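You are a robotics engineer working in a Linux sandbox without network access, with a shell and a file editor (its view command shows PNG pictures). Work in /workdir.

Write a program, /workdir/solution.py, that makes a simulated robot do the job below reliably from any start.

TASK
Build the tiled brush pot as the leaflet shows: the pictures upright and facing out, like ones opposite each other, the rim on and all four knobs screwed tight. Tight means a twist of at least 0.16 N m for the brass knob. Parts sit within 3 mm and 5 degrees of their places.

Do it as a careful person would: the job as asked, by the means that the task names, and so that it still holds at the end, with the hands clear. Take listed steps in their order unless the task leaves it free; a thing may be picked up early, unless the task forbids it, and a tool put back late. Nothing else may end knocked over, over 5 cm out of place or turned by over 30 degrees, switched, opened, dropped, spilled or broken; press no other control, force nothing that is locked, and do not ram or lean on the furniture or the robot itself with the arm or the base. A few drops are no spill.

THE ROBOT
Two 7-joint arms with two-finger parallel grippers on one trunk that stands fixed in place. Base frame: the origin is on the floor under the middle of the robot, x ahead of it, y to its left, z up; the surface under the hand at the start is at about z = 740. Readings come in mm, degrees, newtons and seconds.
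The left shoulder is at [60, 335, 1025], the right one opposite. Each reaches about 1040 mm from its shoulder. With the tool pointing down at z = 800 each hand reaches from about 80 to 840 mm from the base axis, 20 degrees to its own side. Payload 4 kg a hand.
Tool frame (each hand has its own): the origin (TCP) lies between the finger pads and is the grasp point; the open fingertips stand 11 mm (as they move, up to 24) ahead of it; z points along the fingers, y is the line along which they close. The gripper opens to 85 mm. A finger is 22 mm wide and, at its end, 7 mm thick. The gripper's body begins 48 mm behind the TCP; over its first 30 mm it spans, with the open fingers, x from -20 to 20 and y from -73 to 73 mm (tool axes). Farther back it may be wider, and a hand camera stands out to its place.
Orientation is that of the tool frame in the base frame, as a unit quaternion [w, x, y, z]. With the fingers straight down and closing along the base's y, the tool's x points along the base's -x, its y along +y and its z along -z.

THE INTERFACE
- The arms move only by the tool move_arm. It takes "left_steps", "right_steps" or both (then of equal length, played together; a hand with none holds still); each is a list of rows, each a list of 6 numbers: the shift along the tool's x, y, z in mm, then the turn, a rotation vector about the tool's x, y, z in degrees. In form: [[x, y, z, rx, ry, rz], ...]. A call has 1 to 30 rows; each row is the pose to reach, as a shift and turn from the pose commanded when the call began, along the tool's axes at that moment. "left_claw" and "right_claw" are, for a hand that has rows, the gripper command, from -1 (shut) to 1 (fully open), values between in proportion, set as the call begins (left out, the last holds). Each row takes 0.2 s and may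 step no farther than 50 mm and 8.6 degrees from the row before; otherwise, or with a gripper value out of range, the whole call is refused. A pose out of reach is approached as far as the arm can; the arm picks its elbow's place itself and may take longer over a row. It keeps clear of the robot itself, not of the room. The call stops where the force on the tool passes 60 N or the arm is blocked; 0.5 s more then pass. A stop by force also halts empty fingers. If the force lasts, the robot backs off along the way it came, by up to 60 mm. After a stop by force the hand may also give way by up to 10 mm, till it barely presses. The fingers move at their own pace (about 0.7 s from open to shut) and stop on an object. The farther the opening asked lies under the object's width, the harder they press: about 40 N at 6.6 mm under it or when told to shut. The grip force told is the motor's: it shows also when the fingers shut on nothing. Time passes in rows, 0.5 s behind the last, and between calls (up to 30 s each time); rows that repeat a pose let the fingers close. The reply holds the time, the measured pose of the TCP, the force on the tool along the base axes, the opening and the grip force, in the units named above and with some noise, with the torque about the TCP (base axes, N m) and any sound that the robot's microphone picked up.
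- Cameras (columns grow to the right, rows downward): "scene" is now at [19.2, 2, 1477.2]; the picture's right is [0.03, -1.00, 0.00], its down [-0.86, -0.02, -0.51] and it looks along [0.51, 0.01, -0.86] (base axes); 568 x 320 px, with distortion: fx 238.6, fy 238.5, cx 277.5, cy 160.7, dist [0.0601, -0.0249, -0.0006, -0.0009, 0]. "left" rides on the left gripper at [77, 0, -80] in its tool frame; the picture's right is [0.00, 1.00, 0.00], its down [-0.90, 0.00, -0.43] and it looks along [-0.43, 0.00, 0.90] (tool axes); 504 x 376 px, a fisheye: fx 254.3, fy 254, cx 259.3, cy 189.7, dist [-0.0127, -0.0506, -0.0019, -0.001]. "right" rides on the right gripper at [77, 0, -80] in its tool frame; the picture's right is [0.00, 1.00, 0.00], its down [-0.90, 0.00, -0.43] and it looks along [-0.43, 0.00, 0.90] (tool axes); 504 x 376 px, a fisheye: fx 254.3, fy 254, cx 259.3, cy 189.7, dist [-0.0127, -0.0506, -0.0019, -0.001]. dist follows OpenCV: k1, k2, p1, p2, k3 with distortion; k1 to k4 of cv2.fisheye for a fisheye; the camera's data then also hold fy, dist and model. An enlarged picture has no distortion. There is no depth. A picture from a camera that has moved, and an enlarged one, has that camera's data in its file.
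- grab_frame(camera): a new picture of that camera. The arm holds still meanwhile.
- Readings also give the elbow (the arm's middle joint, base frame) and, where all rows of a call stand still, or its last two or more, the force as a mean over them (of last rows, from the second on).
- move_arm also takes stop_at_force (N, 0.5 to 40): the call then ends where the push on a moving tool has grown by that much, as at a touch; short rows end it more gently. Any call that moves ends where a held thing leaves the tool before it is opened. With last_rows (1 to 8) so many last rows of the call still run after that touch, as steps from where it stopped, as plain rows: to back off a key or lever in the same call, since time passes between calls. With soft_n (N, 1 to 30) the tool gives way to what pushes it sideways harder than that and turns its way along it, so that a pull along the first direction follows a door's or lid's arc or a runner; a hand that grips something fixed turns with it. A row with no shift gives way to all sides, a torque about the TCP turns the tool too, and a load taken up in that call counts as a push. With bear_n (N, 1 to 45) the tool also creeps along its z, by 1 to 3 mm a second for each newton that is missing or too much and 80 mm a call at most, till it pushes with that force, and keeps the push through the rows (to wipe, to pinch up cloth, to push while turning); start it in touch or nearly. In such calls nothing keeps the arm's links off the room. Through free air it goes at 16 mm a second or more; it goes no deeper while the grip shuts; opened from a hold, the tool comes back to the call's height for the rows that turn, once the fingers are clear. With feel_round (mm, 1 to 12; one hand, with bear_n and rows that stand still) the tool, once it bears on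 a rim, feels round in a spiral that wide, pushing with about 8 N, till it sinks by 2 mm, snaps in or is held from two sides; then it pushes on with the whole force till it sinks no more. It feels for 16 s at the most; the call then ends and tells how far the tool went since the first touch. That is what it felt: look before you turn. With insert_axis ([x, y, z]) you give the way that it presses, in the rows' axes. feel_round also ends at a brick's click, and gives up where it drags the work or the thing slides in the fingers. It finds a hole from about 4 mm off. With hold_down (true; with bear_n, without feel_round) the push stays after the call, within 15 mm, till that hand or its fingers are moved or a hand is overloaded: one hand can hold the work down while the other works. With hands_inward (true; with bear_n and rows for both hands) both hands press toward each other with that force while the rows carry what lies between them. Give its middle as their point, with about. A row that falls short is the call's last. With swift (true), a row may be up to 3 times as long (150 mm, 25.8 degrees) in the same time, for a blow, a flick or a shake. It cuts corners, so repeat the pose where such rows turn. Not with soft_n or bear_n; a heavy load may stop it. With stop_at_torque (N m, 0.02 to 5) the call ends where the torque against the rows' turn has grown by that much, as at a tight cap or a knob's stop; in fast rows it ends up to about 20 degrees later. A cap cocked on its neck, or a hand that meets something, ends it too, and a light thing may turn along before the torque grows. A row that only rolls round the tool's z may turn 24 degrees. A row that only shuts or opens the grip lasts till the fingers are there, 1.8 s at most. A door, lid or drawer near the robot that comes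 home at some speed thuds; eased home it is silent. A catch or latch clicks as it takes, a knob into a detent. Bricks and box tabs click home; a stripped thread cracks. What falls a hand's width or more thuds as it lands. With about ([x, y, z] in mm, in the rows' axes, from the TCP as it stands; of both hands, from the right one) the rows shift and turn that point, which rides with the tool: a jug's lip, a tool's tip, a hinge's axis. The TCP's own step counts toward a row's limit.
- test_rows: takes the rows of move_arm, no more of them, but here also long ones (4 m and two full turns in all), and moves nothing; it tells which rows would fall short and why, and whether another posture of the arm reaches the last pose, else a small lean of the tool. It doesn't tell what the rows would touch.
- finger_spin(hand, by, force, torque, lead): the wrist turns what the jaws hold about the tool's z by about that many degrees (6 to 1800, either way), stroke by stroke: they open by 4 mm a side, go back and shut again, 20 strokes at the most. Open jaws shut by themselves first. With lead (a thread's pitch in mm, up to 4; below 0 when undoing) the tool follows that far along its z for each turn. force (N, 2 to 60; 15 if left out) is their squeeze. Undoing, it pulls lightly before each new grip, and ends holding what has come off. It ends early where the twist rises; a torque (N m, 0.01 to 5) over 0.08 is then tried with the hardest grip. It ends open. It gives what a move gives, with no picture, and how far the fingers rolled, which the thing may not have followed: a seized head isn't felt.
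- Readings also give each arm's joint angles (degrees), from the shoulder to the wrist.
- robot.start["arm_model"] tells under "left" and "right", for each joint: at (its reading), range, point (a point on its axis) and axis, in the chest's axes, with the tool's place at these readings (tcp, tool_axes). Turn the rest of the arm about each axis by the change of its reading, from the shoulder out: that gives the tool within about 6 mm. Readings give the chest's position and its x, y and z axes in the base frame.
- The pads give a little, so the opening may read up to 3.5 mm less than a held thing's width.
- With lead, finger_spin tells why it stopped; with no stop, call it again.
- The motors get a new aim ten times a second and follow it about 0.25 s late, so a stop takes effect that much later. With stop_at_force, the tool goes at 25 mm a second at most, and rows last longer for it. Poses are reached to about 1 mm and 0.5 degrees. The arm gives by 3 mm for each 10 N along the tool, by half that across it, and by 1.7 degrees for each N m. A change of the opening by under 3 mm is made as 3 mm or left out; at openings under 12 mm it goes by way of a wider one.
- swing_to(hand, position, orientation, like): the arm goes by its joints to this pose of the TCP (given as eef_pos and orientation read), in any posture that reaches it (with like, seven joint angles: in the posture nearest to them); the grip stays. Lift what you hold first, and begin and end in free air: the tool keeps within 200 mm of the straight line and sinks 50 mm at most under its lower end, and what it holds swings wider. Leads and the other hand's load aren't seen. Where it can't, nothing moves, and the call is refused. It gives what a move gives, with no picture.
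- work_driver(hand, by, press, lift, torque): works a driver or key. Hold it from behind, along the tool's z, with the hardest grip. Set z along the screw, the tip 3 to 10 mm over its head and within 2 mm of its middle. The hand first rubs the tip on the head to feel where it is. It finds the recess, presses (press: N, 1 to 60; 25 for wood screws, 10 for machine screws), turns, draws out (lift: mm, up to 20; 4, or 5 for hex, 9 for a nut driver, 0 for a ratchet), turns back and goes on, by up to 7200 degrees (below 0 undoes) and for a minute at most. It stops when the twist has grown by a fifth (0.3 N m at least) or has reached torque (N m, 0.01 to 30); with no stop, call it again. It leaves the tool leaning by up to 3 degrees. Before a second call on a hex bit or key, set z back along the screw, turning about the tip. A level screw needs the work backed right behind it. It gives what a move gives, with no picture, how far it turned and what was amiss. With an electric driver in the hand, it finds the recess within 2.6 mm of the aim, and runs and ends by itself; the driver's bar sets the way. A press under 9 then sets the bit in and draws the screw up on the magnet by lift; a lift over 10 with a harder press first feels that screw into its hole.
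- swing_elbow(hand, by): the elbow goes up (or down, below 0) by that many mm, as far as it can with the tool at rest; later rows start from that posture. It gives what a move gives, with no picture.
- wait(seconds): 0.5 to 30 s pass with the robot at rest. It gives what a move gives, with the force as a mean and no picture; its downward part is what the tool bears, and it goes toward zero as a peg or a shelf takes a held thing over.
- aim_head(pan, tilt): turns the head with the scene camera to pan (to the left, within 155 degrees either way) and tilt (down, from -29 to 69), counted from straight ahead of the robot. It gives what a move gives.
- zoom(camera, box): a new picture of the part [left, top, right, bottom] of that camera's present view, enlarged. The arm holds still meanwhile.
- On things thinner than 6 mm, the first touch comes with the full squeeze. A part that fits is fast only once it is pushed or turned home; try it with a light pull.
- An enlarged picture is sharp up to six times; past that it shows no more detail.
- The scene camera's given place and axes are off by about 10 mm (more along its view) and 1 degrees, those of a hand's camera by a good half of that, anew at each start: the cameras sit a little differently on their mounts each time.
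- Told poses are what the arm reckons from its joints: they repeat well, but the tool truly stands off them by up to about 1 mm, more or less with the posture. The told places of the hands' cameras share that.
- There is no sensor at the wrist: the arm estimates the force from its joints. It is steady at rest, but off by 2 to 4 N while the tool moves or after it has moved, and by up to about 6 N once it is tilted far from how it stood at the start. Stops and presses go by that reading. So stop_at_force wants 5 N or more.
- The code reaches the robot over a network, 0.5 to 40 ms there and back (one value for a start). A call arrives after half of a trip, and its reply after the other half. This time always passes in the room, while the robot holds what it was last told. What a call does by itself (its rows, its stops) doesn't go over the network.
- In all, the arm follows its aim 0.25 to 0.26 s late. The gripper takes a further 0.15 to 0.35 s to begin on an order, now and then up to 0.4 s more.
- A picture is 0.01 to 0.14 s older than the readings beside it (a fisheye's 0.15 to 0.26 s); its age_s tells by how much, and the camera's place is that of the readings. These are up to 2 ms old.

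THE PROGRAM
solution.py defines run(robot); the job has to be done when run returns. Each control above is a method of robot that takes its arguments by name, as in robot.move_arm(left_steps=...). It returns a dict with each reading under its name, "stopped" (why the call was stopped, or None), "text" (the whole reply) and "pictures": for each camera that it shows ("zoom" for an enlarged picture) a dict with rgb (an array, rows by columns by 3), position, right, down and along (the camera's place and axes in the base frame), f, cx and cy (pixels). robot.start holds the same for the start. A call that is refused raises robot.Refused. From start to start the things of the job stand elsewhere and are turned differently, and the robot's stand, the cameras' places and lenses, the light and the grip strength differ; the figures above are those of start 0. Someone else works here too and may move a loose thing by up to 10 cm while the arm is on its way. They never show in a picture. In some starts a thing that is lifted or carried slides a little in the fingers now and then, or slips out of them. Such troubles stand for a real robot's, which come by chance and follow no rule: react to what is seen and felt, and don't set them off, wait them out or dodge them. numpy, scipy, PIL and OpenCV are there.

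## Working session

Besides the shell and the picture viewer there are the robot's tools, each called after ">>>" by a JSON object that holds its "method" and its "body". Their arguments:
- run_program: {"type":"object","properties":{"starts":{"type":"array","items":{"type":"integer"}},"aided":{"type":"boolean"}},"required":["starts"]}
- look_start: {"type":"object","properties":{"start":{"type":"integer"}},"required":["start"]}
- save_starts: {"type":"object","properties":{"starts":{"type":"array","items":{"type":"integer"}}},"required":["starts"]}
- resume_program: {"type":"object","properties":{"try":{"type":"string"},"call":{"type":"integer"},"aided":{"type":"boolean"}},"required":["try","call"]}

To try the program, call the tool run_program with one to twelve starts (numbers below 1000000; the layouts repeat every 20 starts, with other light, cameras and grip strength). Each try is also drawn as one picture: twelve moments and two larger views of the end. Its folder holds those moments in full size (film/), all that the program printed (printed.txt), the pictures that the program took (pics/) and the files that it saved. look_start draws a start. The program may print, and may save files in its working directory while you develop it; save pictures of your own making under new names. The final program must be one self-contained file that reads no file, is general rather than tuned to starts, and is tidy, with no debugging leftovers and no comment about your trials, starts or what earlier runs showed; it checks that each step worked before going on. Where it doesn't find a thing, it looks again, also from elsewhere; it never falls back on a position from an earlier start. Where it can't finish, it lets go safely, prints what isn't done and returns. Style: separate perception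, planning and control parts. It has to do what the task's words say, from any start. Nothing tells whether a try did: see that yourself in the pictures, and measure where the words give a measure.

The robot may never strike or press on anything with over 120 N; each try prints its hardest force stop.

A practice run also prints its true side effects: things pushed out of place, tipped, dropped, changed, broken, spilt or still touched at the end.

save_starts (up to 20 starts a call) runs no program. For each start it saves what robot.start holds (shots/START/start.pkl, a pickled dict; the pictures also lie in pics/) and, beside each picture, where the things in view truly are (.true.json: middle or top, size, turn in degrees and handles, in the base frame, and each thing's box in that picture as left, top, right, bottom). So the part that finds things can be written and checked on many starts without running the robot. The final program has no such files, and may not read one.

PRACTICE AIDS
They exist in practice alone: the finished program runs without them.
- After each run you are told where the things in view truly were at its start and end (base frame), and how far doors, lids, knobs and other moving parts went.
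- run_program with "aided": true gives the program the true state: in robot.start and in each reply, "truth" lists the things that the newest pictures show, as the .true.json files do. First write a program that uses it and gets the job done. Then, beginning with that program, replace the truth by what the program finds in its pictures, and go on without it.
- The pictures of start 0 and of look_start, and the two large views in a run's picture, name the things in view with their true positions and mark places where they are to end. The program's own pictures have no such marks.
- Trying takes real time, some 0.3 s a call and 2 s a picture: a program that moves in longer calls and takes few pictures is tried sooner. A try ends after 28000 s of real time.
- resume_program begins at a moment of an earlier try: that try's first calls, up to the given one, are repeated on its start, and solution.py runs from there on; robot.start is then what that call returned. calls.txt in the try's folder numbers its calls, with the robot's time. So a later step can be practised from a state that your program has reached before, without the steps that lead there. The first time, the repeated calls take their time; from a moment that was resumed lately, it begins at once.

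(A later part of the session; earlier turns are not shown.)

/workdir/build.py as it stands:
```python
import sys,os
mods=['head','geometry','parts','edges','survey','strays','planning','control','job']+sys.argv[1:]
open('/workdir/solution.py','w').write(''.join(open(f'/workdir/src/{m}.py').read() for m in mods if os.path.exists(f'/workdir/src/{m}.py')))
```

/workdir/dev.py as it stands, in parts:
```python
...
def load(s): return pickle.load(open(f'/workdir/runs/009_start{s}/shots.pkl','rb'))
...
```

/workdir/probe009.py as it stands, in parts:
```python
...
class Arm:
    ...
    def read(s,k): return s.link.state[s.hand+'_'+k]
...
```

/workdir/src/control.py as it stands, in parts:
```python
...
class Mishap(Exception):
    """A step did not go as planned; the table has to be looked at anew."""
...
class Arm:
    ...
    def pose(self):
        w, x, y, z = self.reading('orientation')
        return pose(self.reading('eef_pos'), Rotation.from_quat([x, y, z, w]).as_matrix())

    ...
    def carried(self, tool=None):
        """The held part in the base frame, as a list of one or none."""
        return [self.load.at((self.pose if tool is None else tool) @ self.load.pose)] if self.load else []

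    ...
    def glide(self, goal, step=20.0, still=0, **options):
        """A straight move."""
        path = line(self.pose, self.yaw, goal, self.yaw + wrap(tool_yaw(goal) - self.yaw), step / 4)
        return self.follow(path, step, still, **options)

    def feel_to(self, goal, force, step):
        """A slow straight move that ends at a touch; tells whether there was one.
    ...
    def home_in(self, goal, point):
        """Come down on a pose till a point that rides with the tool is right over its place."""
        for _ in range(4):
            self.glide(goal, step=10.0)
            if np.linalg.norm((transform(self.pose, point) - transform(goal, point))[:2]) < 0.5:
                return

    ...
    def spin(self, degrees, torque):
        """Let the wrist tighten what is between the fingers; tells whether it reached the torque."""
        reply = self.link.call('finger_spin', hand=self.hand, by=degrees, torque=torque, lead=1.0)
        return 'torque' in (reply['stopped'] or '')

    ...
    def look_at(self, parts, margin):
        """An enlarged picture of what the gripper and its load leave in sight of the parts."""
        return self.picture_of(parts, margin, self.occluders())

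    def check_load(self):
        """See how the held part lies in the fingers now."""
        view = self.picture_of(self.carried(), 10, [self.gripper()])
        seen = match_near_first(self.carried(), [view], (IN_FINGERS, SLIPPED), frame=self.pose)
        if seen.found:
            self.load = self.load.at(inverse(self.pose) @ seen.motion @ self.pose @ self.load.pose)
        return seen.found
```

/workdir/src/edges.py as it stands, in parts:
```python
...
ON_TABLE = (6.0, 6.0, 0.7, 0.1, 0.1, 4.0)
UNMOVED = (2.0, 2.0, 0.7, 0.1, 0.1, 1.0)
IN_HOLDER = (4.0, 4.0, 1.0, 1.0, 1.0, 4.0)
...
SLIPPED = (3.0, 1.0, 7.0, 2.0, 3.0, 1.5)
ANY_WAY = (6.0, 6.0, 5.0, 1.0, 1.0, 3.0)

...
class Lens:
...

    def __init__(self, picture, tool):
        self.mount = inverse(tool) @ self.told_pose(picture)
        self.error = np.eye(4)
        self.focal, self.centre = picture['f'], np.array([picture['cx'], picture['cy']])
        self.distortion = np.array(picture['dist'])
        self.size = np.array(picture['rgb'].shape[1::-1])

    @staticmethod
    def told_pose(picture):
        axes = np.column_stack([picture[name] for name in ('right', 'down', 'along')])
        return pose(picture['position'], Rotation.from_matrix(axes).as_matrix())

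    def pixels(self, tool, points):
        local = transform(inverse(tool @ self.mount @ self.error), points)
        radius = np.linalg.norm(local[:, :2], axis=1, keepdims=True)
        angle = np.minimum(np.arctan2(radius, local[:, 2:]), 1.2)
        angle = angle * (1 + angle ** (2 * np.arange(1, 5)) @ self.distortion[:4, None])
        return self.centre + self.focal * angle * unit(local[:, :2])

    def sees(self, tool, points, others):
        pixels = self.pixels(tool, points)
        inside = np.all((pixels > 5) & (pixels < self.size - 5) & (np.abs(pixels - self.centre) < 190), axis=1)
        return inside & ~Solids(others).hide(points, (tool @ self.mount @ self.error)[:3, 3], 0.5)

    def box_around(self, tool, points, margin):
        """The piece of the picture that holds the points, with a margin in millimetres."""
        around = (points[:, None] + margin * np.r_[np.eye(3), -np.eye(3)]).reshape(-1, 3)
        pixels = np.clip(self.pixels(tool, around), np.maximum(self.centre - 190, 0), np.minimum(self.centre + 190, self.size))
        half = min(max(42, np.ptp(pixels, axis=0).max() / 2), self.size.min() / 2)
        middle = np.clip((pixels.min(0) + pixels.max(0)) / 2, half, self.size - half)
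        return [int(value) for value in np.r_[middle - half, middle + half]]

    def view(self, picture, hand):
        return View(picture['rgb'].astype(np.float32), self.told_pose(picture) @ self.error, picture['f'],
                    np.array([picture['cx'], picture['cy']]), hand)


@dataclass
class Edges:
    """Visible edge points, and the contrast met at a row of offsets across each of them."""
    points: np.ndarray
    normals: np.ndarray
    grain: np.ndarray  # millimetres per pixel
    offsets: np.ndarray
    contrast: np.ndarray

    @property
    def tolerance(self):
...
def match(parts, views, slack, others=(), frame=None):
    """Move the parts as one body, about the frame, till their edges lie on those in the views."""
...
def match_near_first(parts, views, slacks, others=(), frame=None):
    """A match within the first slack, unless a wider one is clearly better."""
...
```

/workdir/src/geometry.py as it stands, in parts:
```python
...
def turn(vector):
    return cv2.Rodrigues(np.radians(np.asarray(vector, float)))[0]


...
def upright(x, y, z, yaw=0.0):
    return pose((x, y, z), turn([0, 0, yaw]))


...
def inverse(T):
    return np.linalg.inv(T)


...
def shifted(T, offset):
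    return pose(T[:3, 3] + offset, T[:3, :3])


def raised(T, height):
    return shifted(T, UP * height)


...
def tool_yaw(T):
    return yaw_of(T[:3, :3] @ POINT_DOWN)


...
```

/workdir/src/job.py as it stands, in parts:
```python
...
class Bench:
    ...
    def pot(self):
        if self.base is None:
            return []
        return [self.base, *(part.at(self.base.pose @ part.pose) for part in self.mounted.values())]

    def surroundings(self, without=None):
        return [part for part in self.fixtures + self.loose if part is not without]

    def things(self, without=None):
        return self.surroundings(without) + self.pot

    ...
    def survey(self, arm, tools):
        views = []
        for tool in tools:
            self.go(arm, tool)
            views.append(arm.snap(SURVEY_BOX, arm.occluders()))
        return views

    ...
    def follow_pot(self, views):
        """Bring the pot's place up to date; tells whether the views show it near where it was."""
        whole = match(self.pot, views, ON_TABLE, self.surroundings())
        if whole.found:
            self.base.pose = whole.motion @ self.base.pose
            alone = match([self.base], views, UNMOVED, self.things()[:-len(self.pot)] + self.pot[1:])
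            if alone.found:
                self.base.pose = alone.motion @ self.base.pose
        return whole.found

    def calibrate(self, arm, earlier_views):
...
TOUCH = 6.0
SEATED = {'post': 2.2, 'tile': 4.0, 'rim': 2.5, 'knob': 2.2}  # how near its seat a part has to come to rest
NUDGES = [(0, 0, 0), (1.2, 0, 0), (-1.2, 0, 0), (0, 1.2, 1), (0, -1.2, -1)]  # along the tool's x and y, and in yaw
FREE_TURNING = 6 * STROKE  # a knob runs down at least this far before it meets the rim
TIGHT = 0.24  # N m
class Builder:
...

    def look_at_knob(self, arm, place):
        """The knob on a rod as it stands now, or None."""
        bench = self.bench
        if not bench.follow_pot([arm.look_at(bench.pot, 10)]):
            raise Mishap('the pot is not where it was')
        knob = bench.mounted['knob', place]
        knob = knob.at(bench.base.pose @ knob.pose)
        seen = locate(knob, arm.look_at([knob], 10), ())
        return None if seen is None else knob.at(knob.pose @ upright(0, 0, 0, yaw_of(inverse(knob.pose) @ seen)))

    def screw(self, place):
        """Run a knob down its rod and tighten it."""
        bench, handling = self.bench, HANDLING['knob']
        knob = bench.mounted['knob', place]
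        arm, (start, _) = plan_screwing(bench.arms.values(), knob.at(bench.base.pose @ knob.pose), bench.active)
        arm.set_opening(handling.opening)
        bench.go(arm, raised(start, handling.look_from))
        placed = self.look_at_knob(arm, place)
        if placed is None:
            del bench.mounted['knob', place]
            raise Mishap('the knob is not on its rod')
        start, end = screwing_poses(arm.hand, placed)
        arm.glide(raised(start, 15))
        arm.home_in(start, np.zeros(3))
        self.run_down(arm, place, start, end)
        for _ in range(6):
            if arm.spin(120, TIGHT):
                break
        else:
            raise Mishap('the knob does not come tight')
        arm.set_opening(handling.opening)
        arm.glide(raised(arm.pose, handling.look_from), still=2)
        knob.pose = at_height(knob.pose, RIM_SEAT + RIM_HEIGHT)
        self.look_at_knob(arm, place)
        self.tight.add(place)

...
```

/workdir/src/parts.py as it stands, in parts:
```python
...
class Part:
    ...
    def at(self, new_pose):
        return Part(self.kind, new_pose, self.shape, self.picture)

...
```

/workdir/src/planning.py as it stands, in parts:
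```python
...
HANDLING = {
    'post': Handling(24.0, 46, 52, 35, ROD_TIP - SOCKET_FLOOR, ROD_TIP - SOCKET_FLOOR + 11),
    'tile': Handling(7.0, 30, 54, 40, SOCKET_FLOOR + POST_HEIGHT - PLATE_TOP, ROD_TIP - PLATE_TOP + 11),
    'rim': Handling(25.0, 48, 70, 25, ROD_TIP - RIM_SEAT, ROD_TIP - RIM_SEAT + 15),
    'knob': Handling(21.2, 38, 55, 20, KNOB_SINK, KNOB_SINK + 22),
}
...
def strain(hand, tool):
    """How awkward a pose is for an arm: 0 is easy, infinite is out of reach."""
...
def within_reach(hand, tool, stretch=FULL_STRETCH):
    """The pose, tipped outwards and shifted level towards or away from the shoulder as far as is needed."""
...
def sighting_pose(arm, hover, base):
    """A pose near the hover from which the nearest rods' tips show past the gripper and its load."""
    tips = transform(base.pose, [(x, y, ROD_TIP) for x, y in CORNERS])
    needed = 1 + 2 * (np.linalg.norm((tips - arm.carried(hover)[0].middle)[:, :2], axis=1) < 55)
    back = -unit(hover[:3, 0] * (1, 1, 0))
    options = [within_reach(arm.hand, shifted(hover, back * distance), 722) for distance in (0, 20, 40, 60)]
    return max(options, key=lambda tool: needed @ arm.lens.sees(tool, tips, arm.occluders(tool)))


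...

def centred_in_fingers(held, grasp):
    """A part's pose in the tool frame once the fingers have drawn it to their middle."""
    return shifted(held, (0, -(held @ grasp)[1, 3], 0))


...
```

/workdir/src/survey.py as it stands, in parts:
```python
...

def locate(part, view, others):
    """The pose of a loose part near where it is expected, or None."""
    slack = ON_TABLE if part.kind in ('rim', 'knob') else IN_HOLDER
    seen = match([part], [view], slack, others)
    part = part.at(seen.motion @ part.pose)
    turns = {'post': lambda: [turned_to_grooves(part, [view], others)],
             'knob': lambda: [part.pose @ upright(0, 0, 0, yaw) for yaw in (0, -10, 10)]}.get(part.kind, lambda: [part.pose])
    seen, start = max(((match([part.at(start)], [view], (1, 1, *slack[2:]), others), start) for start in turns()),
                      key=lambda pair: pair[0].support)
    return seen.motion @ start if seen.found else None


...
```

```bash
cd /workdir && cp -r src src_014 && python - <<'EOF'
import re
def sub(path, old, new, count=1):
    s=open(path).read(); assert old in s, (path, old[:60]); open(path,'w').write(s.replace(old,new,count))
sub('src/job.py', '''        whole = match(self.pot, views, ON_TABLE, self.surroundings())
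        if whole.found:
            self.base.pose = whole.motion @ self.base.pose
            alone = match([self.base], views, UNMOVED, self.things()[:-len(self.pot)] + self.pot[1:])
            if alone.found:
                self.base.pose = alone.motion @ self.base.pose
        return whole.found
''','''        whole = match_near_first(self.pot, views, (UNMOVED, ON_TABLE), self.surroundings())
        base, *mounted = (part.at(whole.motion @ part.pose) for part in self.pot)
        alone = match([base], views, UNMOVED, self.surroundings() + mounted)
        if not whole.found and (whole.support < 0.12 or alone.support < 0.28):
            return False
        self.base.pose = alone.motion @ base.pose if alone.found else base.pose
        return True
''')
sub('src/planning.py', '''    options = [within_reach(arm.hand, shifted(hover, back * distance), 722) for distance in (0, 20, 40, 60)]
''','''    distances = (0,) if arm.load.kind == 'knob' else (0, 20, 40, 60)
    options = [within_reach(arm.hand, shifted(hover, back * distance), 722) for distance in distances]
''')
sub('src/planning.py', '''def centred_in_fingers(''','''def groove_entry(hand, tile, seat):
    """Tool poses that lead a tilted tile into its grooves, one corner after the other.

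    The first corner is held over its groove, dipped in and pushed to the groove's end; then the tile is set upright.
    """
    def poses(side):
        corner = pose((side * SIZES['tile'][0] / 2, 0, 0))
        return [seat @ pose((side * along, 0, HANDLING['tile'].entry - depth)) @ corner
                @ pose(rotation=turn([0, side * tilt, 0])) @ inverse(corner) @ inverse(tile.pose)
                for along, depth, tilt in ((-2.5, -3, 7), (-2.5, 4.5, 7), (2.5, 4.5, 7), (2.5, 4.5, 0), (2.5, 12, 0))]

    return min(poses(1), poses(-1), key=lambda tools: strain(hand, tools[0]))


def centred_in_fingers(''')
s=open('src/job.py').read()
a=s.index('    @staticmethod\n    def lower'); b=s.index('    def look_at_knob')
s=s[:a]+'''    @staticmethod
    def lower(arm, seat, nudges):
        """Lower the held part into a seat, trying a little aside where it catches; tells whether it got home."""
        kind = arm.load.kind
        handling = HANDLING[kind]
        height = handling.entry + 3
        for x, y, yaw in nudges:
            aside = turn([0, 0, tool_yaw(arm.pose)]) @ (-x, y, 0)
            aim = shifted(seat, aside) @ upright(0, 0, 0, yaw * (kind != 'knob'))
            touched = Builder.descend(arm, aim, height)
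            gap = arm.carried()[0].pose[2, 3] - seat[2, 3]
            if not touched:
                raise Mishap(f'the {kind} met no seat')
            if gap > SEATED[kind]:
                arm.check_load()
                gap = arm.carried()[0].pose[2, 3] - seat[2, 3]
            if gap < SEATED[kind]:
                return gap > -SUNK[kind]
            height = handling.entry + 3 if gap > handling.entry - 15 and kind == 'tile' else gap + 4
            arm.glide(raised(arm.pose, height - gap + 1), step=10.0)
        return False

    @staticmethod
    def descend(arm, seat, height):
        """Take the held part from a height over a seat down to its first touch; tells whether there was one."""
        goal, foot = seat @ inverse(arm.load.pose), arm.load.pose[:3, 3]
        if arm.load.kind == 'tile' and height > HANDLING['tile'].entry:
            over, dipped, pushed, level, entered = groove_entry(arm.hand, arm.load, seat)
            arm.home_in(over, foot)
            if arm.feel_to(dipped, TOUCH, 2.0):
                return True
            arm.glide(pushed, step=2.0)
            arm.glide(level, step=2.0)
            stages = [(entered, 2.0)]
        else:
            arm.home_in(raised(goal, height), foot)
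            stages = [(raised(goal, height - 10), 2.0)] if height > 10 else []
        stages += [(raised(goal, 10), 5.0)] * (height > 21) + [(raised(goal, -8), 2.0)]
        return any(arm.feel_to(tool, TOUCH, step) for tool, step in stages)

'''+s[b:]
s=s.replace('''SEATED = {'post': 2.2, 'tile': 4.0, 'rim': 2.5, 'knob': 2.2}  # how near its seat a part has to come to rest
''','''SEATED = {'post': 2.2, 'tile': 9.0, 'rim': 6.0, 'knob': 2.2}  # how near its seat a part has to come to rest
SUNK = {'post': 7.0, 'tile': 7.0, 'rim': 7.0, 'knob': 3.0}
''')
s=s.replace('''            raise Mishap('the knob does not come tight')
''','''            raise Mishap('the knob does not come tight')
        arm.spin(30, TIGHT)
''')
open('src/job.py','w').write(s)
sub('src/job.py','''        seen = locate(knob, arm.look_at([knob], 10), ())''','''        seen = locate(knob, arm.look_at([knob], 10), (), (ON_ROD,))''')
sub('src/edges.py','''ANY_WAY =''','''ON_ROD = (1.5, 1.5, 2.0, 2.0, 2.0, 4.0)
ANY_WAY =''')
sub('src/survey.py','''def locate(part, view, others):
    """The pose of a loose part near where it is expected, or None."""
    slack = ON_TABLE if part.kind in ('rim', 'knob') else IN_HOLDER
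    seen = match([part], [view], slack, others)
''','''def locate(part, view, others, slacks=None):
    """The pose of an upright part near where it is expected, or None."""
    slacks = slacks or ((UNMOVED, ON_TABLE) if part.kind in ('rim', 'knob') else (IN_HOLDER,))
    slack = slacks[-1]
    seen = match_near_first([part], [view], slacks, others)
''')
EOF
python build.py debug && python -c "import solution" && grep -n "finger_sp\|finger\b" runs/014_start3/log.txt | head -20; ls runs | tail -15
```

```text
509:[368|624]       finger r 0 {'by': 120, 'torque': 0.24, 'lead': 1.0} [498.3 130.9 895.6] F [-0.2  1.2 -0.8] w 31.6 j [ 44  52  -4  52   4  75 -77] Mz 0.04  | knob [  0.7   0.1 -15.6] z870 y-98 t0 base[-88.0]
510:[368|624]    ! finger_spin ['fingers rolled: 120.0', 'strokes: 2']
511:[369|640]       finger r 0 {'by': 120, 'torque': 0.24, 'lead': 1.0} [498.  131.2 895.2] F [-0.3 -0.3 -1.3] w 31.3 j [ 45  52  -2  52   2  75 -76] Mz -0.03  | knob [  1.   -0.2 -16.2] z870 y142 t0 base[-88.0]
512:[369|640]    ! finger_spin ['fingers rolled: 120.0', 'strokes: 3']
513:[370|657]       finger r 0 {'by': 120, 'torque': 0.24, 'lead': 1.0} [498.2 131.1 895.6] F [-1.2  0.  -0.4] w 32.8 j [ 46  52   0  52   1  75 -76] Mz 0.02  | knob [  0.8  -0.1 -16.6] z869 y22 t0 base[-88.0]
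514:[370|657]    ! finger_spin ['fingers rolled: 120.0', 'strokes: 3']
515:[371|673]       finger r 0 {'by': 120, 'torque': 0.24, 'lead': 1.0} [497.7 131.5 895.7] F [-0.8  0.  -1. ] w 32.5 j [ 46  52   0  52   0  75 -75] Mz 0.0  | knob [  1.3  -0.5 -16.7] z869 y-98 t0 base[-88.0]
516:[371|673]    ! finger_spin ['fingers rolled: 120.0', 'strokes: 3']
517:[372|693]       finger r 0 {'by': 120, 'torque': 0.24, 'lead': 1.0} [498.4 130.9 896. ] F [-0.2 -0.5 -1. ] w 31.6 j [  53   52   18   52  -14   76 -148] Mz 0.0 STOP | knob [  0.6   0.1 -18. ] z869 y-178 t0 base[-88.0]
518:[372|693]    ! finger_spin ['fingers rolled: 63.0', 'strokes: 3', 'stopped: the twist at the wrist rose to the torque asked for']
598:[425|823]       finger r 0 {'by': 120, 'torque': 0.24, 'lead': 1.0} [410.8  38.7 896.1] F [-1.  -0.4 -1.3] w 31.6 j [ 51  35   7  86  -4  59 -69] Mz 0.02  | knob [  0.2   0.3 -16.1] z870 y-5 t0 base[-89.0]
599:[425|823]    ! finger_spin ['fingers rolled: 120.0', 'strokes: 2']
600:[426|832]       finger r 0 {'by': 120, 'torque': 0.24, 'lead': 1.0} [410.7  38.9 896.1] F [-0.9  0.2 -0.9] w 31.6 j [  69   38   38   87  -25   62 -172] Mz 0.02  | knob [  0.3   0.1 -17.1] z870 y-125 t0 base[-89.0]
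601:[426|832]    ! finger_spin ['fingers rolled: 120.0', 'strokes: 2']
602:[427|852]       finger r 0 {'by': 120, 'torque': 0.24, 'lead': 1.0} [411.2  39.3 895.8] F [-2.   0.2 -1. ] w 31.6 j [  69   38   38   87  -25   63 -172] Mz -0.06  | knob [ -0.2  -0.3 -16.8] z869 y115 t0 base[-89.0]
603:[427|852]    ! finger_spin ['fingers rolled: 120.0', 'strokes: 2']
604:[428|873]       finger r 0 {'by': 120, 'torque': 0.24, 'lead': 1.0} [410.6  38.8 896.1] F [-1.7 -0.5 -1.4] w 32.8 j [  68   39   38   86  -25   64 -173] Mz -0.14  | knob [  0.4   0.2 -17.1] z869 y-5 t0 base[-89.0]
605:[428|873]    ! finger_spin ['fingers rolled: 120.0', 'strokes: 2']
606:[429|900]       finger r 0 {'by': 120, 'torque': 0.24, 'lead': 1.0} [410.8  39.2 896.5] F [-1.4 -1.2 -1.9] w 32.8 j [  62   37   27   86  -17   62 -137] Mz -0.02 STOP | knob [  0.2  -0.2 -18.5] z869 y-84 t0 base[-89.0]
607:[429|900]    ! finger_spin ['fingers rolled: 67.0', 'strokes: 3', 'stopped: the twist at the wrist rose to the torque asked for']
012_start0
012_start1
013_start2
014_start0
014_start1
014_start2
014_start3
014_start4
014_start5
015_start10
015_start11
015_start6
015_start7
015_start8
015_start9
```

>>> {"method": "run_program", "body": {"starts": [20,21,22,23,24,25,32,33,34,35,36,37], "aided": true}}

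```text
start 20: the program ran to its end; ended at 423 s after 272 calls; force stops 0; side effects: pot rim is still touched; picture: runs/016_start20/film.png
truly, at the start (base frame, mm): pot base middle [454.0, 30.0, 809.0], turned 167.0 degrees; grooved post middle [389.0, 162.0, 804.0], turned -84.0 degrees; tall fish tile middle [431.0, -215.0, 802.0], turned -90.0 degrees; grooved post middle [451.0, 168.0, 804.0], turned 6.0 degrees; tall flower tile middle [493.0, -215.0, 802.0], turned -90.0 degrees; grooved post middle [512.0, 175.0, 804.0], turned -84.0 degrees; tall fish tile middle [555.0, -215.0, 802.0], turned -90.0 degrees; grooved post middle [574.0, 181.0, 804.0], turned -174.0 degrees; tall flower tile middle [617.0, -215.0, 802.0], turned -90.0 degrees; square rim middle [511.0, 336.0, 746.0], turned -172.0 degrees; brass knob middle [580.0, 49.0, 749.0], turned -54.0 degrees; brass knob middle [334.0, -307.0, 749.0], turned -30.0 degrees; brass knob middle [493.0, -431.0, 749.0], turned -72.0 degrees; brass knob middle [482.0, -301.0, 749.0], turned 106.0 degrees; tile rack middle [524.0, -215.0, 759.0], turned -90.0 degrees; peg stand middle [482.0, 172.0, 757.0], turned -84.0 degrees
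truly, at the end (base frame, mm): pot base middle [454.0, 30.0, 809.0], turned 171.0 degrees; grooved post middle [417.0, 82.0, 804.0], turned -100.0 degrees; tall fish tile middle [462.0, 74.0, 807.0], turned 170.0 degrees; grooved post middle [402.0, -7.0, 804.0], turned -11.0 degrees; tall flower tile middle [409.0, 38.0, 807.0], turned -100.0 degrees; grooved post middle [506.0, 67.0, 804.0], turned 170.0 degrees; tall fish tile middle [445.0, -14.0, 807.0], turned -10.0 degrees; grooved post middle [490.0, -23.0, 804.0], turned 80.0 degrees; tall flower tile middle [497.0, 21.0, 807.0], turned 80.0 degrees; square rim middle [511.0, 337.0, 1126.0], turned -172.0 degrees; brass knob middle [580.0, 49.0, 749.0], turned -54.0 degrees; brass knob middle [334.0, -307.0, 749.0], turned -30.0 degrees; brass knob middle [493.0, -431.0, 749.0], turned -72.0 degrees; brass knob middle [482.0, -301.0, 749.0], turned 106.0 degrees; peg stand middle [482.0, 172.0, 757.0], turned -84.0 degrees
[271|423] Looking again: swing_to was refused: it found no way there; nothing moved.
end t 423.0 calls 271 pictures 59 cpu 16

start 21: the program ran to its end; ended at 531 s after 353 calls; force stops 0; side effects: none; picture: runs/016_start21/film.png
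truly, at the start (base frame, mm): pot base middle [530.0, -121.0, 809.0], turned 20.0 degrees; grooved post middle [329.0, 22.0, 804.0], turned -75.0 degrees; tall fish tile middle [377.0, -300.0, 802.0], turned -102.0 degrees; grooved post middle [389.0, 37.0, 804.0], turned 15.0 degrees; tall flower tile middle [438.0, -313.0, 802.0], turned -102.0 degrees; grooved post middle [449.0, 53.0, 804.0], turned -75.0 degrees; tall fish tile middle [499.0, -326.0, 802.0], turned -102.0 degrees; grooved post middle [509.0, 68.0, 804.0], turned -165.0 degrees; tall flower tile middle [559.0, -339.0, 802.0], turned -102.0 degrees; square rim middle [535.0, 301.0, 746.0], turned -101.0 degrees; brass knob middle [425.0, -436.0, 749.0], turned 41.0 degrees; brass knob middle [530.0, -540.0, 749.0], turned -64.0 degrees; brass knob middle [341.0, -166.0, 749.0], turned -36.0 degrees; brass knob middle [698.0, -419.0, 749.0], turned 7.0 degrees; peg stand middle [419.0, 45.0, 757.0], turned -75.0 degrees; tile rack middle [468.0, -319.0, 759.0], turned -102.0 degrees
truly, at the end (base frame, mm): pot base middle [532.0, -120.0, 809.0], turned 23.0 degrees; grooved post middle [556.0, -62.0, 804.0], turned -157.0 degrees; tall fish tile middle [573.0, -104.0, 807.0], turned 113.0 degrees; grooved post middle [507.0, -179.0, 804.0], turned 23.0 degrees; tall flower tile middle [515.0, -79.0, 807.0], turned -157.0 degrees; grooved post middle [473.0, -96.0, 804.0], turned -69.0 degrees; tall fish tile middle [490.0, -137.0, 807.0], turned -67.0 degrees; grooved post middle [591.0, -145.0, 804.0], turned 112.0 degrees; tall flower tile middle [548.0, -162.0, 807.0], turned 22.0 degrees; square rim middle [635.0, 299.0, 746.0], turned -101.0 degrees; brass knob middle [425.0, -436.0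, 749.0], turned 41.0 degrees; brass knob middle [530.0, -540.0, 749.0], turned -64.0 degrees; brass knob middle [341.0, -166.0, 749.0], turned -36.0 degrees; brass knob middle [698.0, -419.0, 749.0], turned 7.0 degrees; unfired yellow dish middle [334.0, 490.0, 750.0], turned -83.0 degrees; unfired teal cup middle [419.0, 580.0, 762.0], turned -95.0 degrees
[226|331] Looking again: the tile slipped out of the fingers.
[288|430] Looking again: the tile slipped out of the fingers.
[351|527] Looking again: the fingers did not shut on the rim.
end t 531.4 calls 353 pictures 83 cpu 32

start 22: the program ran to its end; ended at 440 s after 287 calls; force stops 0; side effects: pot rim is still touched; picture: runs/016_start22/film.png
truly, at the start (base frame, mm): pot base middle [408.0, 59.0, 809.0], turned -124.0 degrees; grooved post middle [354.0, 230.0, 804.0], turned -94.0 degrees; tall fish tile middle [368.0, -253.0, 802.0], turned -81.0 degrees; grooved post middle [416.0, 226.0, 804.0], turned -4.0 degrees; tall flower tile middle [429.0, -243.0, 802.0], turned -81.0 degrees; grooved post middle [478.0, 222.0, 804.0], turned -94.0 degrees; tall fish tile middle [490.0, -233.0, 802.0], turned -81.0 degrees; grooved post middle [540.0, 218.0, 804.0], turned 176.0 degrees; tall flower tile middle [551.0, -223.0, 802.0], turned -81.0 degrees; square rim middle [662.0, 330.0, 746.0], turned -84.0 degrees; brass knob middle [652.0, -292.0, 749.0], turned -81.0 degrees; brass knob middle [525.0, -77.0, 749.0], turned 78.0 degrees; brass knob middle [651.0, -176.0, 749.0], turned -120.0 degrees; brass knob middle [563.0, -336.0, 749.0], turned 65.0 degrees; peg stand middle [447.0, 224.0, 757.0], turned -94.0 degrees; tile rack middle [459.0, -238.0, 759.0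], turned -81.0 degrees
truly, at the end (base frame, mm): pot base middle [408.0, 61.0, 809.0], turned -120.0 degrees; grooved post middle [425.0, 0.0, 804.0], turned 60.0 degrees; tall fish tile middle [431.0, 99.0, 807.0], turned 150.0 degrees; grooved post middle [346.0, 44.0, 804.0], turned -30.0 degrees; tall flower tile middle [369.0, 83.0, 807.0], turned -120.0 degrees; grooved post middle [391.0, 122.0, 804.0], turned -120.0 degrees; tall fish tile middle [385.0, 22.0, 807.0], turned -29.0 degrees; grooved post middle [470.0, 78.0, 804.0], turned 150.0 degrees; tall flower tile middle [447.0, 38.0, 807.0], turned 60.0 degrees; square rim middle [665.0, 329.0, 1126.0], turned -84.0 degrees; brass knob middle [652.0, -292.0, 749.0], turned -81.0 degrees; brass knob middle [525.0, -77.0, 749.0], turned 78.0 degrees; brass knob middle [651.0, -176.0, 749.0], turned -120.0 degrees; brass knob middle [563.0, -336.0, 749.0], turned 65.0 degrees
[286|440] Looking again: swing_to was refused: it found no way there; nothing moved.
end t 439.6 calls 286 pictures 63 cpu 17

start 23: the program ran to its end; ended at 312 s after 208 calls; force stops 0; side effects: none; picture: runs/016_start23/film.png
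truly, at the start (base frame, mm): pot base middle [454.0, 84.0, 809.0], turned -89.0 degrees; grooved post middle [447.0, 227.0, 804.0], turned -94.0 degrees; tall fish tile middle [487.0, -241.0, 802.0], turned -86.0 degrees; grooved post middle [509.0, 222.0, 804.0], turned -4.0 degrees; tall flower tile middle [548.0, -236.0, 802.0], turned -86.0 degrees; grooved post middle [571.0, 218.0, 804.0], turned -94.0 degrees; tall fish tile middle [610.0, -231.0, 802.0], turned -86.0 degrees; grooved post middle [633.0, 213.0, 804.0], turned 176.0 degrees; tall flower tile middle [672.0, -226.0, 802.0], turned -86.0 degrees; square rim middle [663.0, 32.0, 746.0], turned 169.0 degrees; brass knob middle [790.0, -244.0, 749.0], turned -178.0 degrees; brass knob middle [421.0, -14.0, 749.0], turned -52.0 degrees; brass knob middle [706.0, -332.0, 749.0], turned -102.0 degrees; brass knob middle [578.0, -104.0, 749.0], turned 175.0 degrees; tile rack middle [579.0, -234.0, 759.0], turned -86.0 degrees; peg stand middle [540.0, 220.0, 757.0], turned -94.0 degrees
truly, at the end (base frame, mm): pot base middle [454.0, 84.0, 809.0], turned -89.0 degrees; grooved post middle [409.0, 38.0, 804.0], turned 1.0 degrees; tall fish tile middle [487.0, -241.0, 802.0], turned -86.0 degrees; grooved post middle [102.0, -157.0, 58.0], turned -43.0 degrees; tall flower tile middle [548.0, -236.0, 802.0], turned -86.0 degrees; grooved post middle [498.0, 129.0, 804.0], turned -179.0 degrees; tall fish tile middle [610.0, -231.0, 802.0], turned -86.0 degrees; grooved post middle [500.0, 39.0, 804.0], turned 91.0 degrees; tall flower tile middle [672.0, -226.0, 802.0], turned -86.0 degrees; square rim middle [663.0, 32.0, 746.0], turned 169.0 degrees; brass knob middle [790.0, -244.0, 749.0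], turned -178.0 degrees; brass knob middle [421.0, -14.0, 749.0], turned -52.0 degrees; brass knob middle [706.0, -332.0, 749.0], turned -102.0 degrees; brass knob middle [578.0, -104.0, 749.0], turned 175.0 degrees; unfired yellow dish middle [434.0, 590.0, 750.0], turned -83.0 degrees; unfired pink tile middle [439.0, 680.0, 744.0], turned -95.0 degrees
[124|188] Looking again: the post slipped out of the fingers.
[182|272] Looking again: no post part is to be seen.
[206|307] Looking again: no post part is to be seen.
end t 312.5 calls 208 pictures 72 cpu 29

start 24: the program ran to its end; ended at 244 s after 163 calls; force stops 0; side effects: pot post0 is still touched; pot post3 is still touched; picture: runs/016_start24/film.png
truly, at the start (base frame, mm): pot base middle [596.0, -17.0, 809.0], turned 25.0 degrees; grooved post middle [411.0, 151.0, 804.0], turned -87.0 degrees; tall fish tile middle [483.0, -269.0, 802.0], turned -102.0 degrees; grooved post middle [473.0, 154.0, 804.0], turned 3.0 degrees; tall flower tile middle [544.0, -282.0, 802.0], turned -102.0 degrees; grooved post middle [535.0, 157.0, 804.0], turned -87.0 degrees; tall fish tile middle [605.0, -294.0, 802.0], turned -102.0 degrees; grooved post middle [597.0, 160.0, 804.0], turned -177.0 degrees; tall flower tile middle [665.0, -307.0, 802.0], turned -102.0 degrees; square rim middle [633.0, 305.0, 746.0], turned -45.0 degrees; brass knob middle [634.0, -165.0, 749.0], turned 100.0 degrees; brass knob middle [392.0, -415.0, 749.0], turned 88.0 degrees; brass knob middle [467.0, -94.0, 749.0], turned 163.0 degrees; brass knob middle [747.0, -349.0, 749.0], turned 53.0 degrees; tile rack middle [574.0, -288.0, 759.0], turned -102.0 degrees; peg stand middle [504.0,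 156.0, 757.0], turned -87.0 degrees
truly, at the end (base frame, mm): pot base middle [608.0, -22.0, 810.0], turned 16.0 degrees; grooved post middle [664.0, -53.0, 844.0], turned 105.0 degrees; tall fish tile middle [483.0, -269.0, 802.0], turned -102.0 degrees; grooved post middle [473.0, 154.0, 804.0], turned 3.0 degrees; tall flower tile middle [544.0, -282.0, 802.0], turned -102.0 degrees; grooved post middle [535.0, 157.0, 804.0], turned -87.0 degrees; tall fish tile middle [605.0, -294.0, 802.0], turned -102.0 degrees; grooved post middle [652.0, -25.0, 810.0], turned 107.0 degrees; tall flower tile middle [665.0, -307.0, 802.0], turned -102.0 degrees; square rim middle [633.0, 305.0, 746.0], turned -45.0 degrees; brass knob middle [634.0, -165.0, 749.0], turned 100.0 degrees; brass knob middle [392.0, -415.0, 749.0], turned 88.0 degrees; brass knob middle [467.0, -94.0, 749.0], turned 163.0 degrees; brass knob middle [747.0, -349.0, 749.0], turned 53.0 degrees; leaflet middle [907.0, -17.0, 873.0], turned -84.0 degrees; tile rack middle [574.0, -288.0, 759.0], turned -102.0 degrees
[89|139] Looking again: the post slipped out of the fingers.
^^^^^^^^^^^^^^^^^^^^^^^^
  File "solution.py", line 1920, in g
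    log('>', name, show(*a)); r = f(*a, **k); log('<', name, r if isinstance(r, (bool, np.bool_)) else ''); return r
                                  ~^^^^^^^^^
  File "solution.py", line 1744, in mount
    if self.lower(arm, bench.base.pose @ seat, nudges):
       ~~~~~~~~~~^^^^^^^^^^^^^^^^^^^^^^^^^^^^^^^^^^^^^
  File "solution.py", line 1928, in lower
    r = _lower(arm, seat, nudges); log('GAP', arm.load.kind, r, round(arm.carried()[0].pose[2, 3] - seat[2, 3], 1), len(nudges)); return r
  File "solution.py", line 1767, in lower
    touched = Builder.descend(arm, aim, height)
  File "solution.py", line 1795, in descend
    stages += [(raised(goal, 10), 5.0)] * (height > 21) + [(raised(goal, -8), 2.0)]
              ~~~~~~~~~~~~~~~~~~~~~~~~~~^~~~~~~~~~~~~~~
TypeError: can't multiply sequence by non-int of type 'numpy.bool'

end t 244.2 calls 163 pictures 56 cpu 20

start 25: the program ran to its end; ended at 1370 s after 570 calls; force stops 0; side effects: none; picture: runs/016_start25/film.png
truly, at the start (base frame, mm): pot base middle [468.0, -141.0, 809.0], turned -176.0 degrees; grooved post middle [382.0, 62.0, 804.0], turned -111.0 degrees; tall fish tile middle [426.0, -306.0, 802.0], turned -89.0 degrees; grooved post middle [441.0, 41.0, 804.0], turned -21.0 degrees; tall flower tile middle [488.0, -305.0, 802.0], turned -89.0 degrees; grooved post middle [499.0, 19.0, 804.0], turned -111.0 degrees; tall fish tile middle [550.0, -304.0, 802.0], turned -89.0 degrees; grooved post middle [557.0, -3.0, 804.0], turned 159.0 degrees; tall flower tile middle [612.0, -303.0, 802.0], turned -89.0 degrees; square rim middle [432.0, 276.0, 746.0], turned -37.0 degrees; brass knob middle [551.0, -480.0, 749.0], turned 73.0 degrees; brass knob middle [578.0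, -431.0, 749.0], turned -154.0 degrees; brass knob middle [447.0, -509.0, 749.0], turned 159.0 degrees; brass knob middle [667.0, -458.0, 749.0], turned 129.0 degrees; peg stand middle [470.0, 30.0, 757.0], turned -111.0 degrees; tile rack middle [519.0, -305.0, 759.0], turned -89.0 degrees
truly, at the end (base frame, mm): pot base middle [466.0, -132.0, 809.0], turned 179.0 degrees; grooved post middle [512.0, -88.0, 804.0], turned 179.0 degrees; tall fish tile middle [511.0, -133.0, 807.0], turned 89.0 degrees; grooved post middle [420.0, -176.0, 804.0], turned -1.0 degrees; tall flower tile middle [468.0, -88.0, 807.0], turned 178.0 degrees; grooved post middle [421.0, -86.0, 804.0], turned -91.0 degrees; tall fish tile middle [421.0, -131.0, 807.0], turned -91.0 degrees; grooved post middle [511.0, -178.0, 804.0], turned 88.0 degrees; tall flower tile middle [465.0, -177.0, 807.0], turned -1.0 degrees; square rim middle [466.0, -133.0, 863.0], turned -91.0 degrees; brass knob middle [421.0, -177.0, 878.0], turned 85.0 degrees; brass knob middle [422.0, -87.0, 878.0], turned -146.0 degrees; brass knob middle [511.0, -178.0, 878.0], turned -175.0 degrees; brass knob middle [512.0, -88.0, 878.0], turned 143.0 degrees; unfired yellow dish middle [384.0, 490.0, 750.0], turned -83.0 degrees; unfired pink tile middle [389.0, 580.0, 744.0], turned -95.0 degrees
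[426|879] Looking again: the knob is not where it was.
end t 1370.4 calls 570 pictures 102 cpu 40

start 32: the program ran to its end; ended at 874 s after 428 calls; force stops 0; side effects: none; picture: runs/016_start32/film.png
truly, at the start (base frame, mm): pot base middle [640.0, -83.0, 809.0], turned -171.0 degrees; grooved post middle [475.0, 191.0, 804.0], turned -119.0 degrees; tall fish tile middle [512.0, -334.0, 802.0], turned -75.0 degrees; grooved post middle [529.0, 162.0, 804.0], turned -29.0 degrees; tall flower tile middle [572.0, -318.0, 802.0], turned -75.0 degrees; grooved post middle [583.0, 132.0, 804.0], turned -119.0 degrees; tall fish tile middle [632.0, -302.0, 802.0], turned -75.0 degrees; grooved post middle [638.0, 102.0, 804.0], turned 151.0 degrees; tall flower tile middle [692.0, -286.0, 802.0], turned -75.0 degrees; square rim middle [614.0, 354.0, 746.0], turned 99.0 degrees; brass knob middle [531.0, -199.0, 749.0], turned -78.0 degrees; brass knob middle [392.0, -219.0, 749.0], turned -55.0 degrees; brass knob middle [505.0, -7.0, 749.0], turned -156.0 degrees; brass knob middle [504.0, -506.0, 749.0], turned 135.0 degrees; peg stand middle [556.0, 147.0, 757.0], turned -119.0 degrees; tile rack middle [602.0, -310.0, 759.0], turned -75.0 degrees
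truly, at the end (base frame, mm): pot base middle [660.0, -71.0, 809.0], turned 165.0 degrees; grooved post middle [692.0, -127.0, 804.0], turned 75.0 degrees; tall fish tile middle [616.0, -59.0, 807.0], turned -105.0 degrees; grooved post middle [628.0, -16.0, 804.0], turned -107.0 degrees; tall flower tile middle [649.0, -115.0, 807.0], turned -14.0 degrees; grooved post middle [604.0, -103.0, 804.0], turned -16.0 degrees; tall fish tile middle [703.0, -84.0, 807.0], turned 75.0 degrees; grooved post middle [716.0, -41.0, 804.0], turned 164.0 degrees; tall flower tile middle [672.0, -29.0, 807.0], turned 164.0 degrees; square rim middle [660.0, -71.0, 863.0], turned 74.0 degrees; brass knob middle [715.0, -40.0, 884.0], turned -91.0 degrees; brass knob middle [691.0, -127.0, 878.0], turned -83.0 degrees; brass knob middle [505.0, -7.0, 749.0], turned -156.0 degrees; brass knob middle [527.0, -413.0, 749.0], turned 134.0 degrees; unfired yellow dish middle [434.0, 540.0, 750.0], turned -83.0 degrees; unfired pink tile middle [439.0, 630.0, 744.0], turned -95.0 degrees
[291|465] Looking again: the knob is not where it was.
[369|745] Looking again: the pot is not where it was.
[425|865] Looking again: the knob is not on its rod.
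end t 874.3 calls 428 pictures 94 cpu 44

start 33: the program ran to its end; ended at 483 s after 306 calls; force stops 0; side effects: none; picture: runs/016_start33/film.png
truly, at the start (base frame, mm): pot base middle [594.0, -7.0, 809.0], turned 8.0 degrees; grooved post middle [524.0, 181.0, 804.0], turned -88.0 degrees; tall fish tile middle [432.0, -154.0, 802.0], turned -90.0 degrees; grooved post middle [586.0, 183.0, 804.0], turned 2.0 degrees; tall flower tile middle [494.0, -154.0, 802.0], turned -90.0 degrees; grooved post middle [647.0, 186.0, 804.0], turned -88.0 degrees; tall fish tile middle [556.0, -154.0, 802.0], turned -90.0 degrees; grooved post middle [709.0, 188.0, 804.0], turned -178.0 degrees; tall flower tile middle [618.0, -155.0, 802.0], turned -90.0 degrees; square rim middle [617.0, 394.0, 746.0], turned 98.0 degrees; brass knob middle [626.0, -326.0, 749.0], turned -28.0 degrees; brass knob middle [744.0, -118.0, 749.0], turned 47.0 degrees; brass knob middle [695.0, -194.0, 749.0], turned 83.0 degrees; brass knob middle [539.0, -386.0, 749.0], turned 86.0 degrees; tile rack middle [525.0, -154.0, 759.0], turned -90.0 degrees; peg stand middle [616.0, 184.0, 757.0], turned -88.0 degrees
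truly, at the end (base frame, mm): pot base middle [593.0, -7.0, 809.0], turned 9.0 degrees; grooved post middle [542.0, 31.0, 804.0], turned -81.0 degrees; tall fish tile middle [549.0, -13.0, 807.0], turned -82.0 degrees; grooved post middle [555.0, -58.0, 805.0], turned 9.0 degrees; tall flower tile middle [587.0, 37.0, 807.0], turned -172.0 degrees; grooved post middle [631.0, 44.0, 804.0], turned -171.0 degrees; tall fish tile middle [638.0, 0.0, 807.0], turned 99.0 degrees; grooved post middle [646.0, -44.0, 805.0], turned 99.0 degrees; tall flower tile middle [602.0, -61.0, 779.0], turned -171.0 degrees; square rim middle [617.0, 394.0, 746.0], turned 98.0 degrees; brass knob middle [626.0, -326.0, 749.0], turned -28.0 degrees; brass knob middle [744.0, -118.0, 749.0], turned 47.0 degrees; brass knob middle [695.0, -194.0, 749.0], turned 83.0 degrees; brass knob middle [539.0, -386.0, 749.0], turned 86.0 degrees; unfired yellow dish middle [434.0, 590.0, 750.0], turned -83.0 degrees; unfired pink tile middle [439.0, 680.0, 744.0], turned -95.0 degrees
[243|372] Looking again: the tile slipped out of the fingers.
[274|422] Looking again: no flower part is to be seen.
[304|474] Looking again: no flower part is to be seen.
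end t 482.8 calls 306 pictures 87 cpu 34

start 34: the program ran to its end; ended at 1266 s after 521 calls; force stops 0; side effects: none; picture: runs/016_start34/film.png
truly, at the start (base frame, mm): pot base middle [551.0, 63.0, 809.0], turned -99.0 degrees; grooved post middle [399.0, 201.0, 804.0], turned -94.0 degrees; tall fish tile middle [347.0, -231.0, 802.0], turned -90.0 degrees; grooved post middle [460.0, 197.0, 804.0], turned -4.0 degrees; tall flower tile middle [409.0, -231.0, 802.0], turned -90.0 degrees; grooved post middle [522.0, 193.0, 804.0], turned -94.0 degrees; tall fish tile middle [471.0, -231.0, 802.0], turned -90.0 degrees; grooved post middle [584.0, 190.0, 804.0], turned 176.0 degrees; tall flower tile middle [533.0, -231.0, 802.0], turned -90.0 degrees; square rim middle [569.0, 370.0, 746.0], turned -68.0 degrees; brass knob middle [681.0, 77.0, 749.0], turned 159.0 degrees; brass knob middle [558.0, -373.0, 749.0], turned -168.0 degrees; brass knob middle [446.0, 22.0, 749.0], turned 93.0 degrees; brass knob middle [659.0, -139.0, 749.0], turned -175.0 degrees; peg stand middle [491.0, 195.0, 757.0], turned -94.0 degrees; tile rack middle [440.0, -231.0, 759.0], turned -90.0 degrees
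truly, at the end (base frame, mm): pot base middle [553.0, 73.0, 809.0], turned -103.0 degrees; grooved post middle [586.0, 19.0, 804.0], turned 78.0 degrees; tall fish tile middle [563.0, 117.0, 807.0], turned 167.0 degrees; grooved post middle [498.0, 39.0, 804.0], turned -14.0 degrees; tall flower tile middle [596.0, 64.0, 807.0], turned 77.0 degrees; grooved post middle [519.0, 128.0, 804.0], turned -103.0 degrees; tall fish tile middle [543.0, 29.0, 807.0], turned -13.0 degrees; grooved post middle [607.0, 107.0, 804.0], turned 166.0 degrees; tall flower tile middle [509.0, 84.0, 807.0], turned -103.0 degrees; square rim middle [552.0, 73.0, 863.0], turned -102.0 degrees; brass knob middle [587.0, 20.0, 878.0], turned -142.0 degrees; brass knob middle [519.0, 127.0, 878.0], turned 80.0 degrees; brass knob middle [606.0, 108.0, 878.0], turned 166.0 degrees; unfired yellow dish middle [384.0, 590.0, 750.0], turned -83.0 degrees; unfired yellow dish middle [471.0, 590.0, 750.0], turned -95.0 degrees; unfired pink tile middle [389.0, 680.0, 744.0], turned -95.0 degrees
[31|48] Looking again: the base of the pot is not where it was.
[502|1232] Looking again: no knob can be brought to the pot.
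[520|1256] Looking again: no knob can be brought to the pot.
end t 1265.9 calls 521 pictures 104 cpu 40

start 35: the program ran to its end; ended at 1177 s after 523 calls; force stops 0; side effects: none; picture: runs/016_start35/film.png
truly, at the start (base frame, mm): pot base middle [547.0, 28.0, 809.0], turned -94.0 degrees; grooved post middle [357.0, 187.0, 804.0], turned -96.0 degrees; tall fish tile middle [413.0, -276.0, 802.0], turned -108.0 degrees; grooved post middle [419.0, 180.0, 804.0], turned -6.0 degrees; tall flower tile middle [472.0, -295.0, 802.0], turned -108.0 degrees; grooved post middle [481.0, 174.0, 804.0], turned -96.0 degrees; tall fish tile middle [531.0, -314.0, 802.0], turned -108.0 degrees; grooved post middle [542.0, 168.0, 804.0], turned 174.0 degrees; tall flower tile middle [590.0, -334.0, 802.0], turned -108.0 degrees; square rim middle [530.0, 354.0, 746.0], turned -28.0 degrees; brass knob middle [433.0, -10.0, 749.0], turned -122.0 degrees; brass knob middle [516.0, -457.0, 749.0], turned -132.0 degrees; brass knob middle [405.0, -164.0, 749.0], turned 29.0 degrees; brass knob middle [622.0, -502.0, 749.0], turned -146.0 degrees; peg stand middle [450.0, 177.0, 757.0], turned -96.0 degrees; tile rack middle [501.0, -305.0, 759.0], turned -108.0 degrees
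truly, at the end (base frame, mm): pot base middle [547.0, 27.0, 809.0], turned -94.0 degrees; grooved post middle [504.0, 75.0, 804.0], turned -94.0 degrees; tall fish tile middle [592.0, 24.0, 807.0], turned 86.0 degrees; grooved post middle [499.0, -15.0, 804.0], turned -3.0 degrees; tall flower tile middle [550.0, 71.0, 807.0], turned 176.0 degrees; grooved post middle [595.0, 69.0, 804.0], turned 176.0 degrees; tall fish tile middle [502.0, 31.0, 807.0], turned -94.0 degrees; grooved post middle [589.0, -21.0, 804.0], turned 86.0 degrees; tall flower tile middle [543.0, -17.0, 807.0], turned -4.0 degrees; square rim middle [547.0, 27.0, 863.0], turned -94.0 degrees; brass knob middle [433.0, -10.0, 749.0], turned -122.0 degrees; brass knob middle [499.0, -15.0, 878.0], turned -94.0 degrees; brass knob middle [594.0, 69.0, 878.0], turned 55.0 degrees; brass knob middle [589.0, -21.0, 878.0], turned -92.0 degrees; unfired yellow dish middle [384.0, 540.0, 750.0], turned -83.0 degrees; unfired pink tile middle [389.0, 630.0, 744.0], turned -95.0 degrees
[288|439] Looking again: the knob is not where it was.
[496|1129] Looking again: the fingers met something on the way to the knob.
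[521|1171] Looking again: the fingers met something on the way to the knob.
end t 1176.9 calls 523 pictures 102 cpu 46

start 36: the program ran to its end; ended at 1434 s after 572 calls; force stops 0; side effects: none; picture: runs/016_start36/film.png
truly, at the start (base frame, mm): pot base middle [506.0, 100.0, 809.0], turned 180.0 degrees; grooved post middle [303.0, 259.0, 804.0], turned -97.0 degrees; tall fish tile middle [393.0, -252.0, 802.0], turned -60.0 degrees; grooved post middle [364.0, 251.0, 804.0], turned -7.0 degrees; tall flower tile middle [446.0, -221.0, 802.0], turned -60.0 degrees; grooved post middle [426.0, 243.0, 804.0], turned -97.0 degrees; tall fish tile middle [500.0, -190.0, 802.0], turned -60.0 degrees; grooved post middle [487.0, 235.0, 804.0], turned 173.0 degrees; tall flower tile middle [554.0, -159.0, 802.0], turned -60.0 degrees; square rim middle [362.0, 399.0, 746.0], turned 13.0 degrees; brass knob middle [299.0, -139.0, 749.0], turned -63.0 degrees; brass knob middle [529.0, -67.0, 749.0], turned 21.0 degrees; brass knob middle [278.0, -62.0, 749.0], turned -53.0 degrees; brass knob middle [309.0, -261.0, 749.0], turned -144.0 degrees; tile rack middle [473.0, -205.0, 759.0], turned -60.0 degrees; peg stand middle [395.0, 247.0, 757.0], turned -97.0 degrees
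truly, at the end (base frame, mm): pot base middle [490.0, 83.0, 809.0], turned 161.0 degrees; grooved post middle [463.0, 141.0, 804.0], turned -109.0 degrees; tall fish tile middle [505.0, 126.0, 807.0], turned 161.0 degrees; grooved post middle [518.0, 26.0, 804.0], turned 71.0 degrees; tall flower tile middle [533.0, 69.0, 807.0], turned 71.0 degrees; grooved post middle [432.0, 55.0, 804.0], turned -19.0 degrees; tall fish tile middle [475.0, 41.0, 807.0], turned -19.0 degrees; grooved post middle [547.0, 111.0, 804.0], turned 161.0 degrees; tall flower tile middle [448.0, 98.0, 807.0], turned -110.0 degrees; square rim middle [490.0, 82.0, 863.0], turned -19.0 degrees; brass knob middle [462.0, 140.0, 878.0], turned -88.0 degrees; brass knob middle [433.0, 55.0, 878.0], turned 12.0 degrees; brass knob middle [547.0, 111.0, 878.0], turned -45.0 degrees; brass knob middle [518.0, 26.0, 880.0], turned 156.0 degrees; unfired yellow dish middle [371.0, 640.0, 750.0], turned -95.0 degrees; unfired yellow dish middle [284.0, 640.0, 750.0], turned -83.0 degrees
[274|438] Looking again: the fingers did not shut on the rim.
[432|948] Looking again: the pot is not where it was.
[570|1428] Looking again: the knob does not come tight.
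end t 1433.6 calls 572 pictures 108 cpu 52

start 37: the program ran to its end; ended at 1430 s after 583 calls; force stops 0; side effects: none; picture: runs/016_start37/film.png
truly, at the start (base frame, mm): pot base middle [576.0, -54.0, 809.0], turned -66.0 degrees; grooved post middle [466.0, 117.0, 804.0], turned -99.0 degrees; tall fish tile middle [393.0, -235.0, 802.0], turned -87.0 degrees; grooved post middle [527.0, 107.0, 804.0], turned -9.0 degrees; tall flower tile middle [455.0, -232.0, 802.0], turned -87.0 degrees; grooved post middle [589.0, 98.0, 804.0], turned -99.0 degrees; tall fish tile middle [517.0, -229.0, 802.0], turned -87.0 degrees; grooved post middle [650.0, 89.0, 804.0], turned 171.0 degrees; tall flower tile middle [578.0, -226.0, 802.0], turned -87.0 degrees; square rim middle [589.0, 241.0, 746.0], turned -177.0 degrees; brass knob middle [353.0, -118.0, 749.0], turned -128.0 degrees; brass knob middle [586.0, -442.0, 749.0], turned -44.0 degrees; brass knob middle [469.0, -493.0, 749.0], turned 33.0 degrees; brass knob middle [667.0, -259.0, 749.0], turned 118.0 degrees; tile rack middle [486.0, -231.0, 759.0], turned -87.0 degrees; peg stand middle [558.0, 103.0, 757.0], turned -99.0 degrees
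truly, at the end (base frame, mm): pot base middle [569.0, -48.0, 809.0], turned -73.0 degrees; grooved post middle [626.0, -77.0, 804.0], turned 107.0 degrees; tall fish tile middle [612.0, -35.0, 807.0], turned 107.0 degrees; grooved post middle [600.0, 8.0, 804.0], turned -163.0 degrees; tall flower tile middle [557.0, -5.0, 807.0], turned -163.0 degrees; grooved post middle [539.0, -104.0, 804.0], turned 18.0 degrees; tall fish tile middle [526.0, -60.0, 807.0], turned -73.0 degrees; grooved post middle [513.0, -18.0, 804.0], turned -74.0 degrees; tall flower tile middle [583.0, -90.0, 807.0], turned 17.0 degrees; square rim middle [569.0, -48.0, 863.0], turned 107.0 degrees; brass knob middle [513.0, -18.0, 878.0], turned -169.0 degrees; brass knob middle [599.0, 9.0, 878.0], turned -20.0 degrees; brass knob middle [625.0, -78.0, 878.0], turned 68.0 degrees; brass knob middle [539.0, -104.0, 878.0], turned 112.0 degrees; unfired yellow dish middle [384.0, 490.0, 750.0], turned -83.0 degrees; unfired pink tile middle [389.0, 580.0, 744.0], turned -95.0 degrees
[409|873] Looking again: the knob does not come tight.
end t 1429.9 calls 583 pictures 103 cpu 39
```

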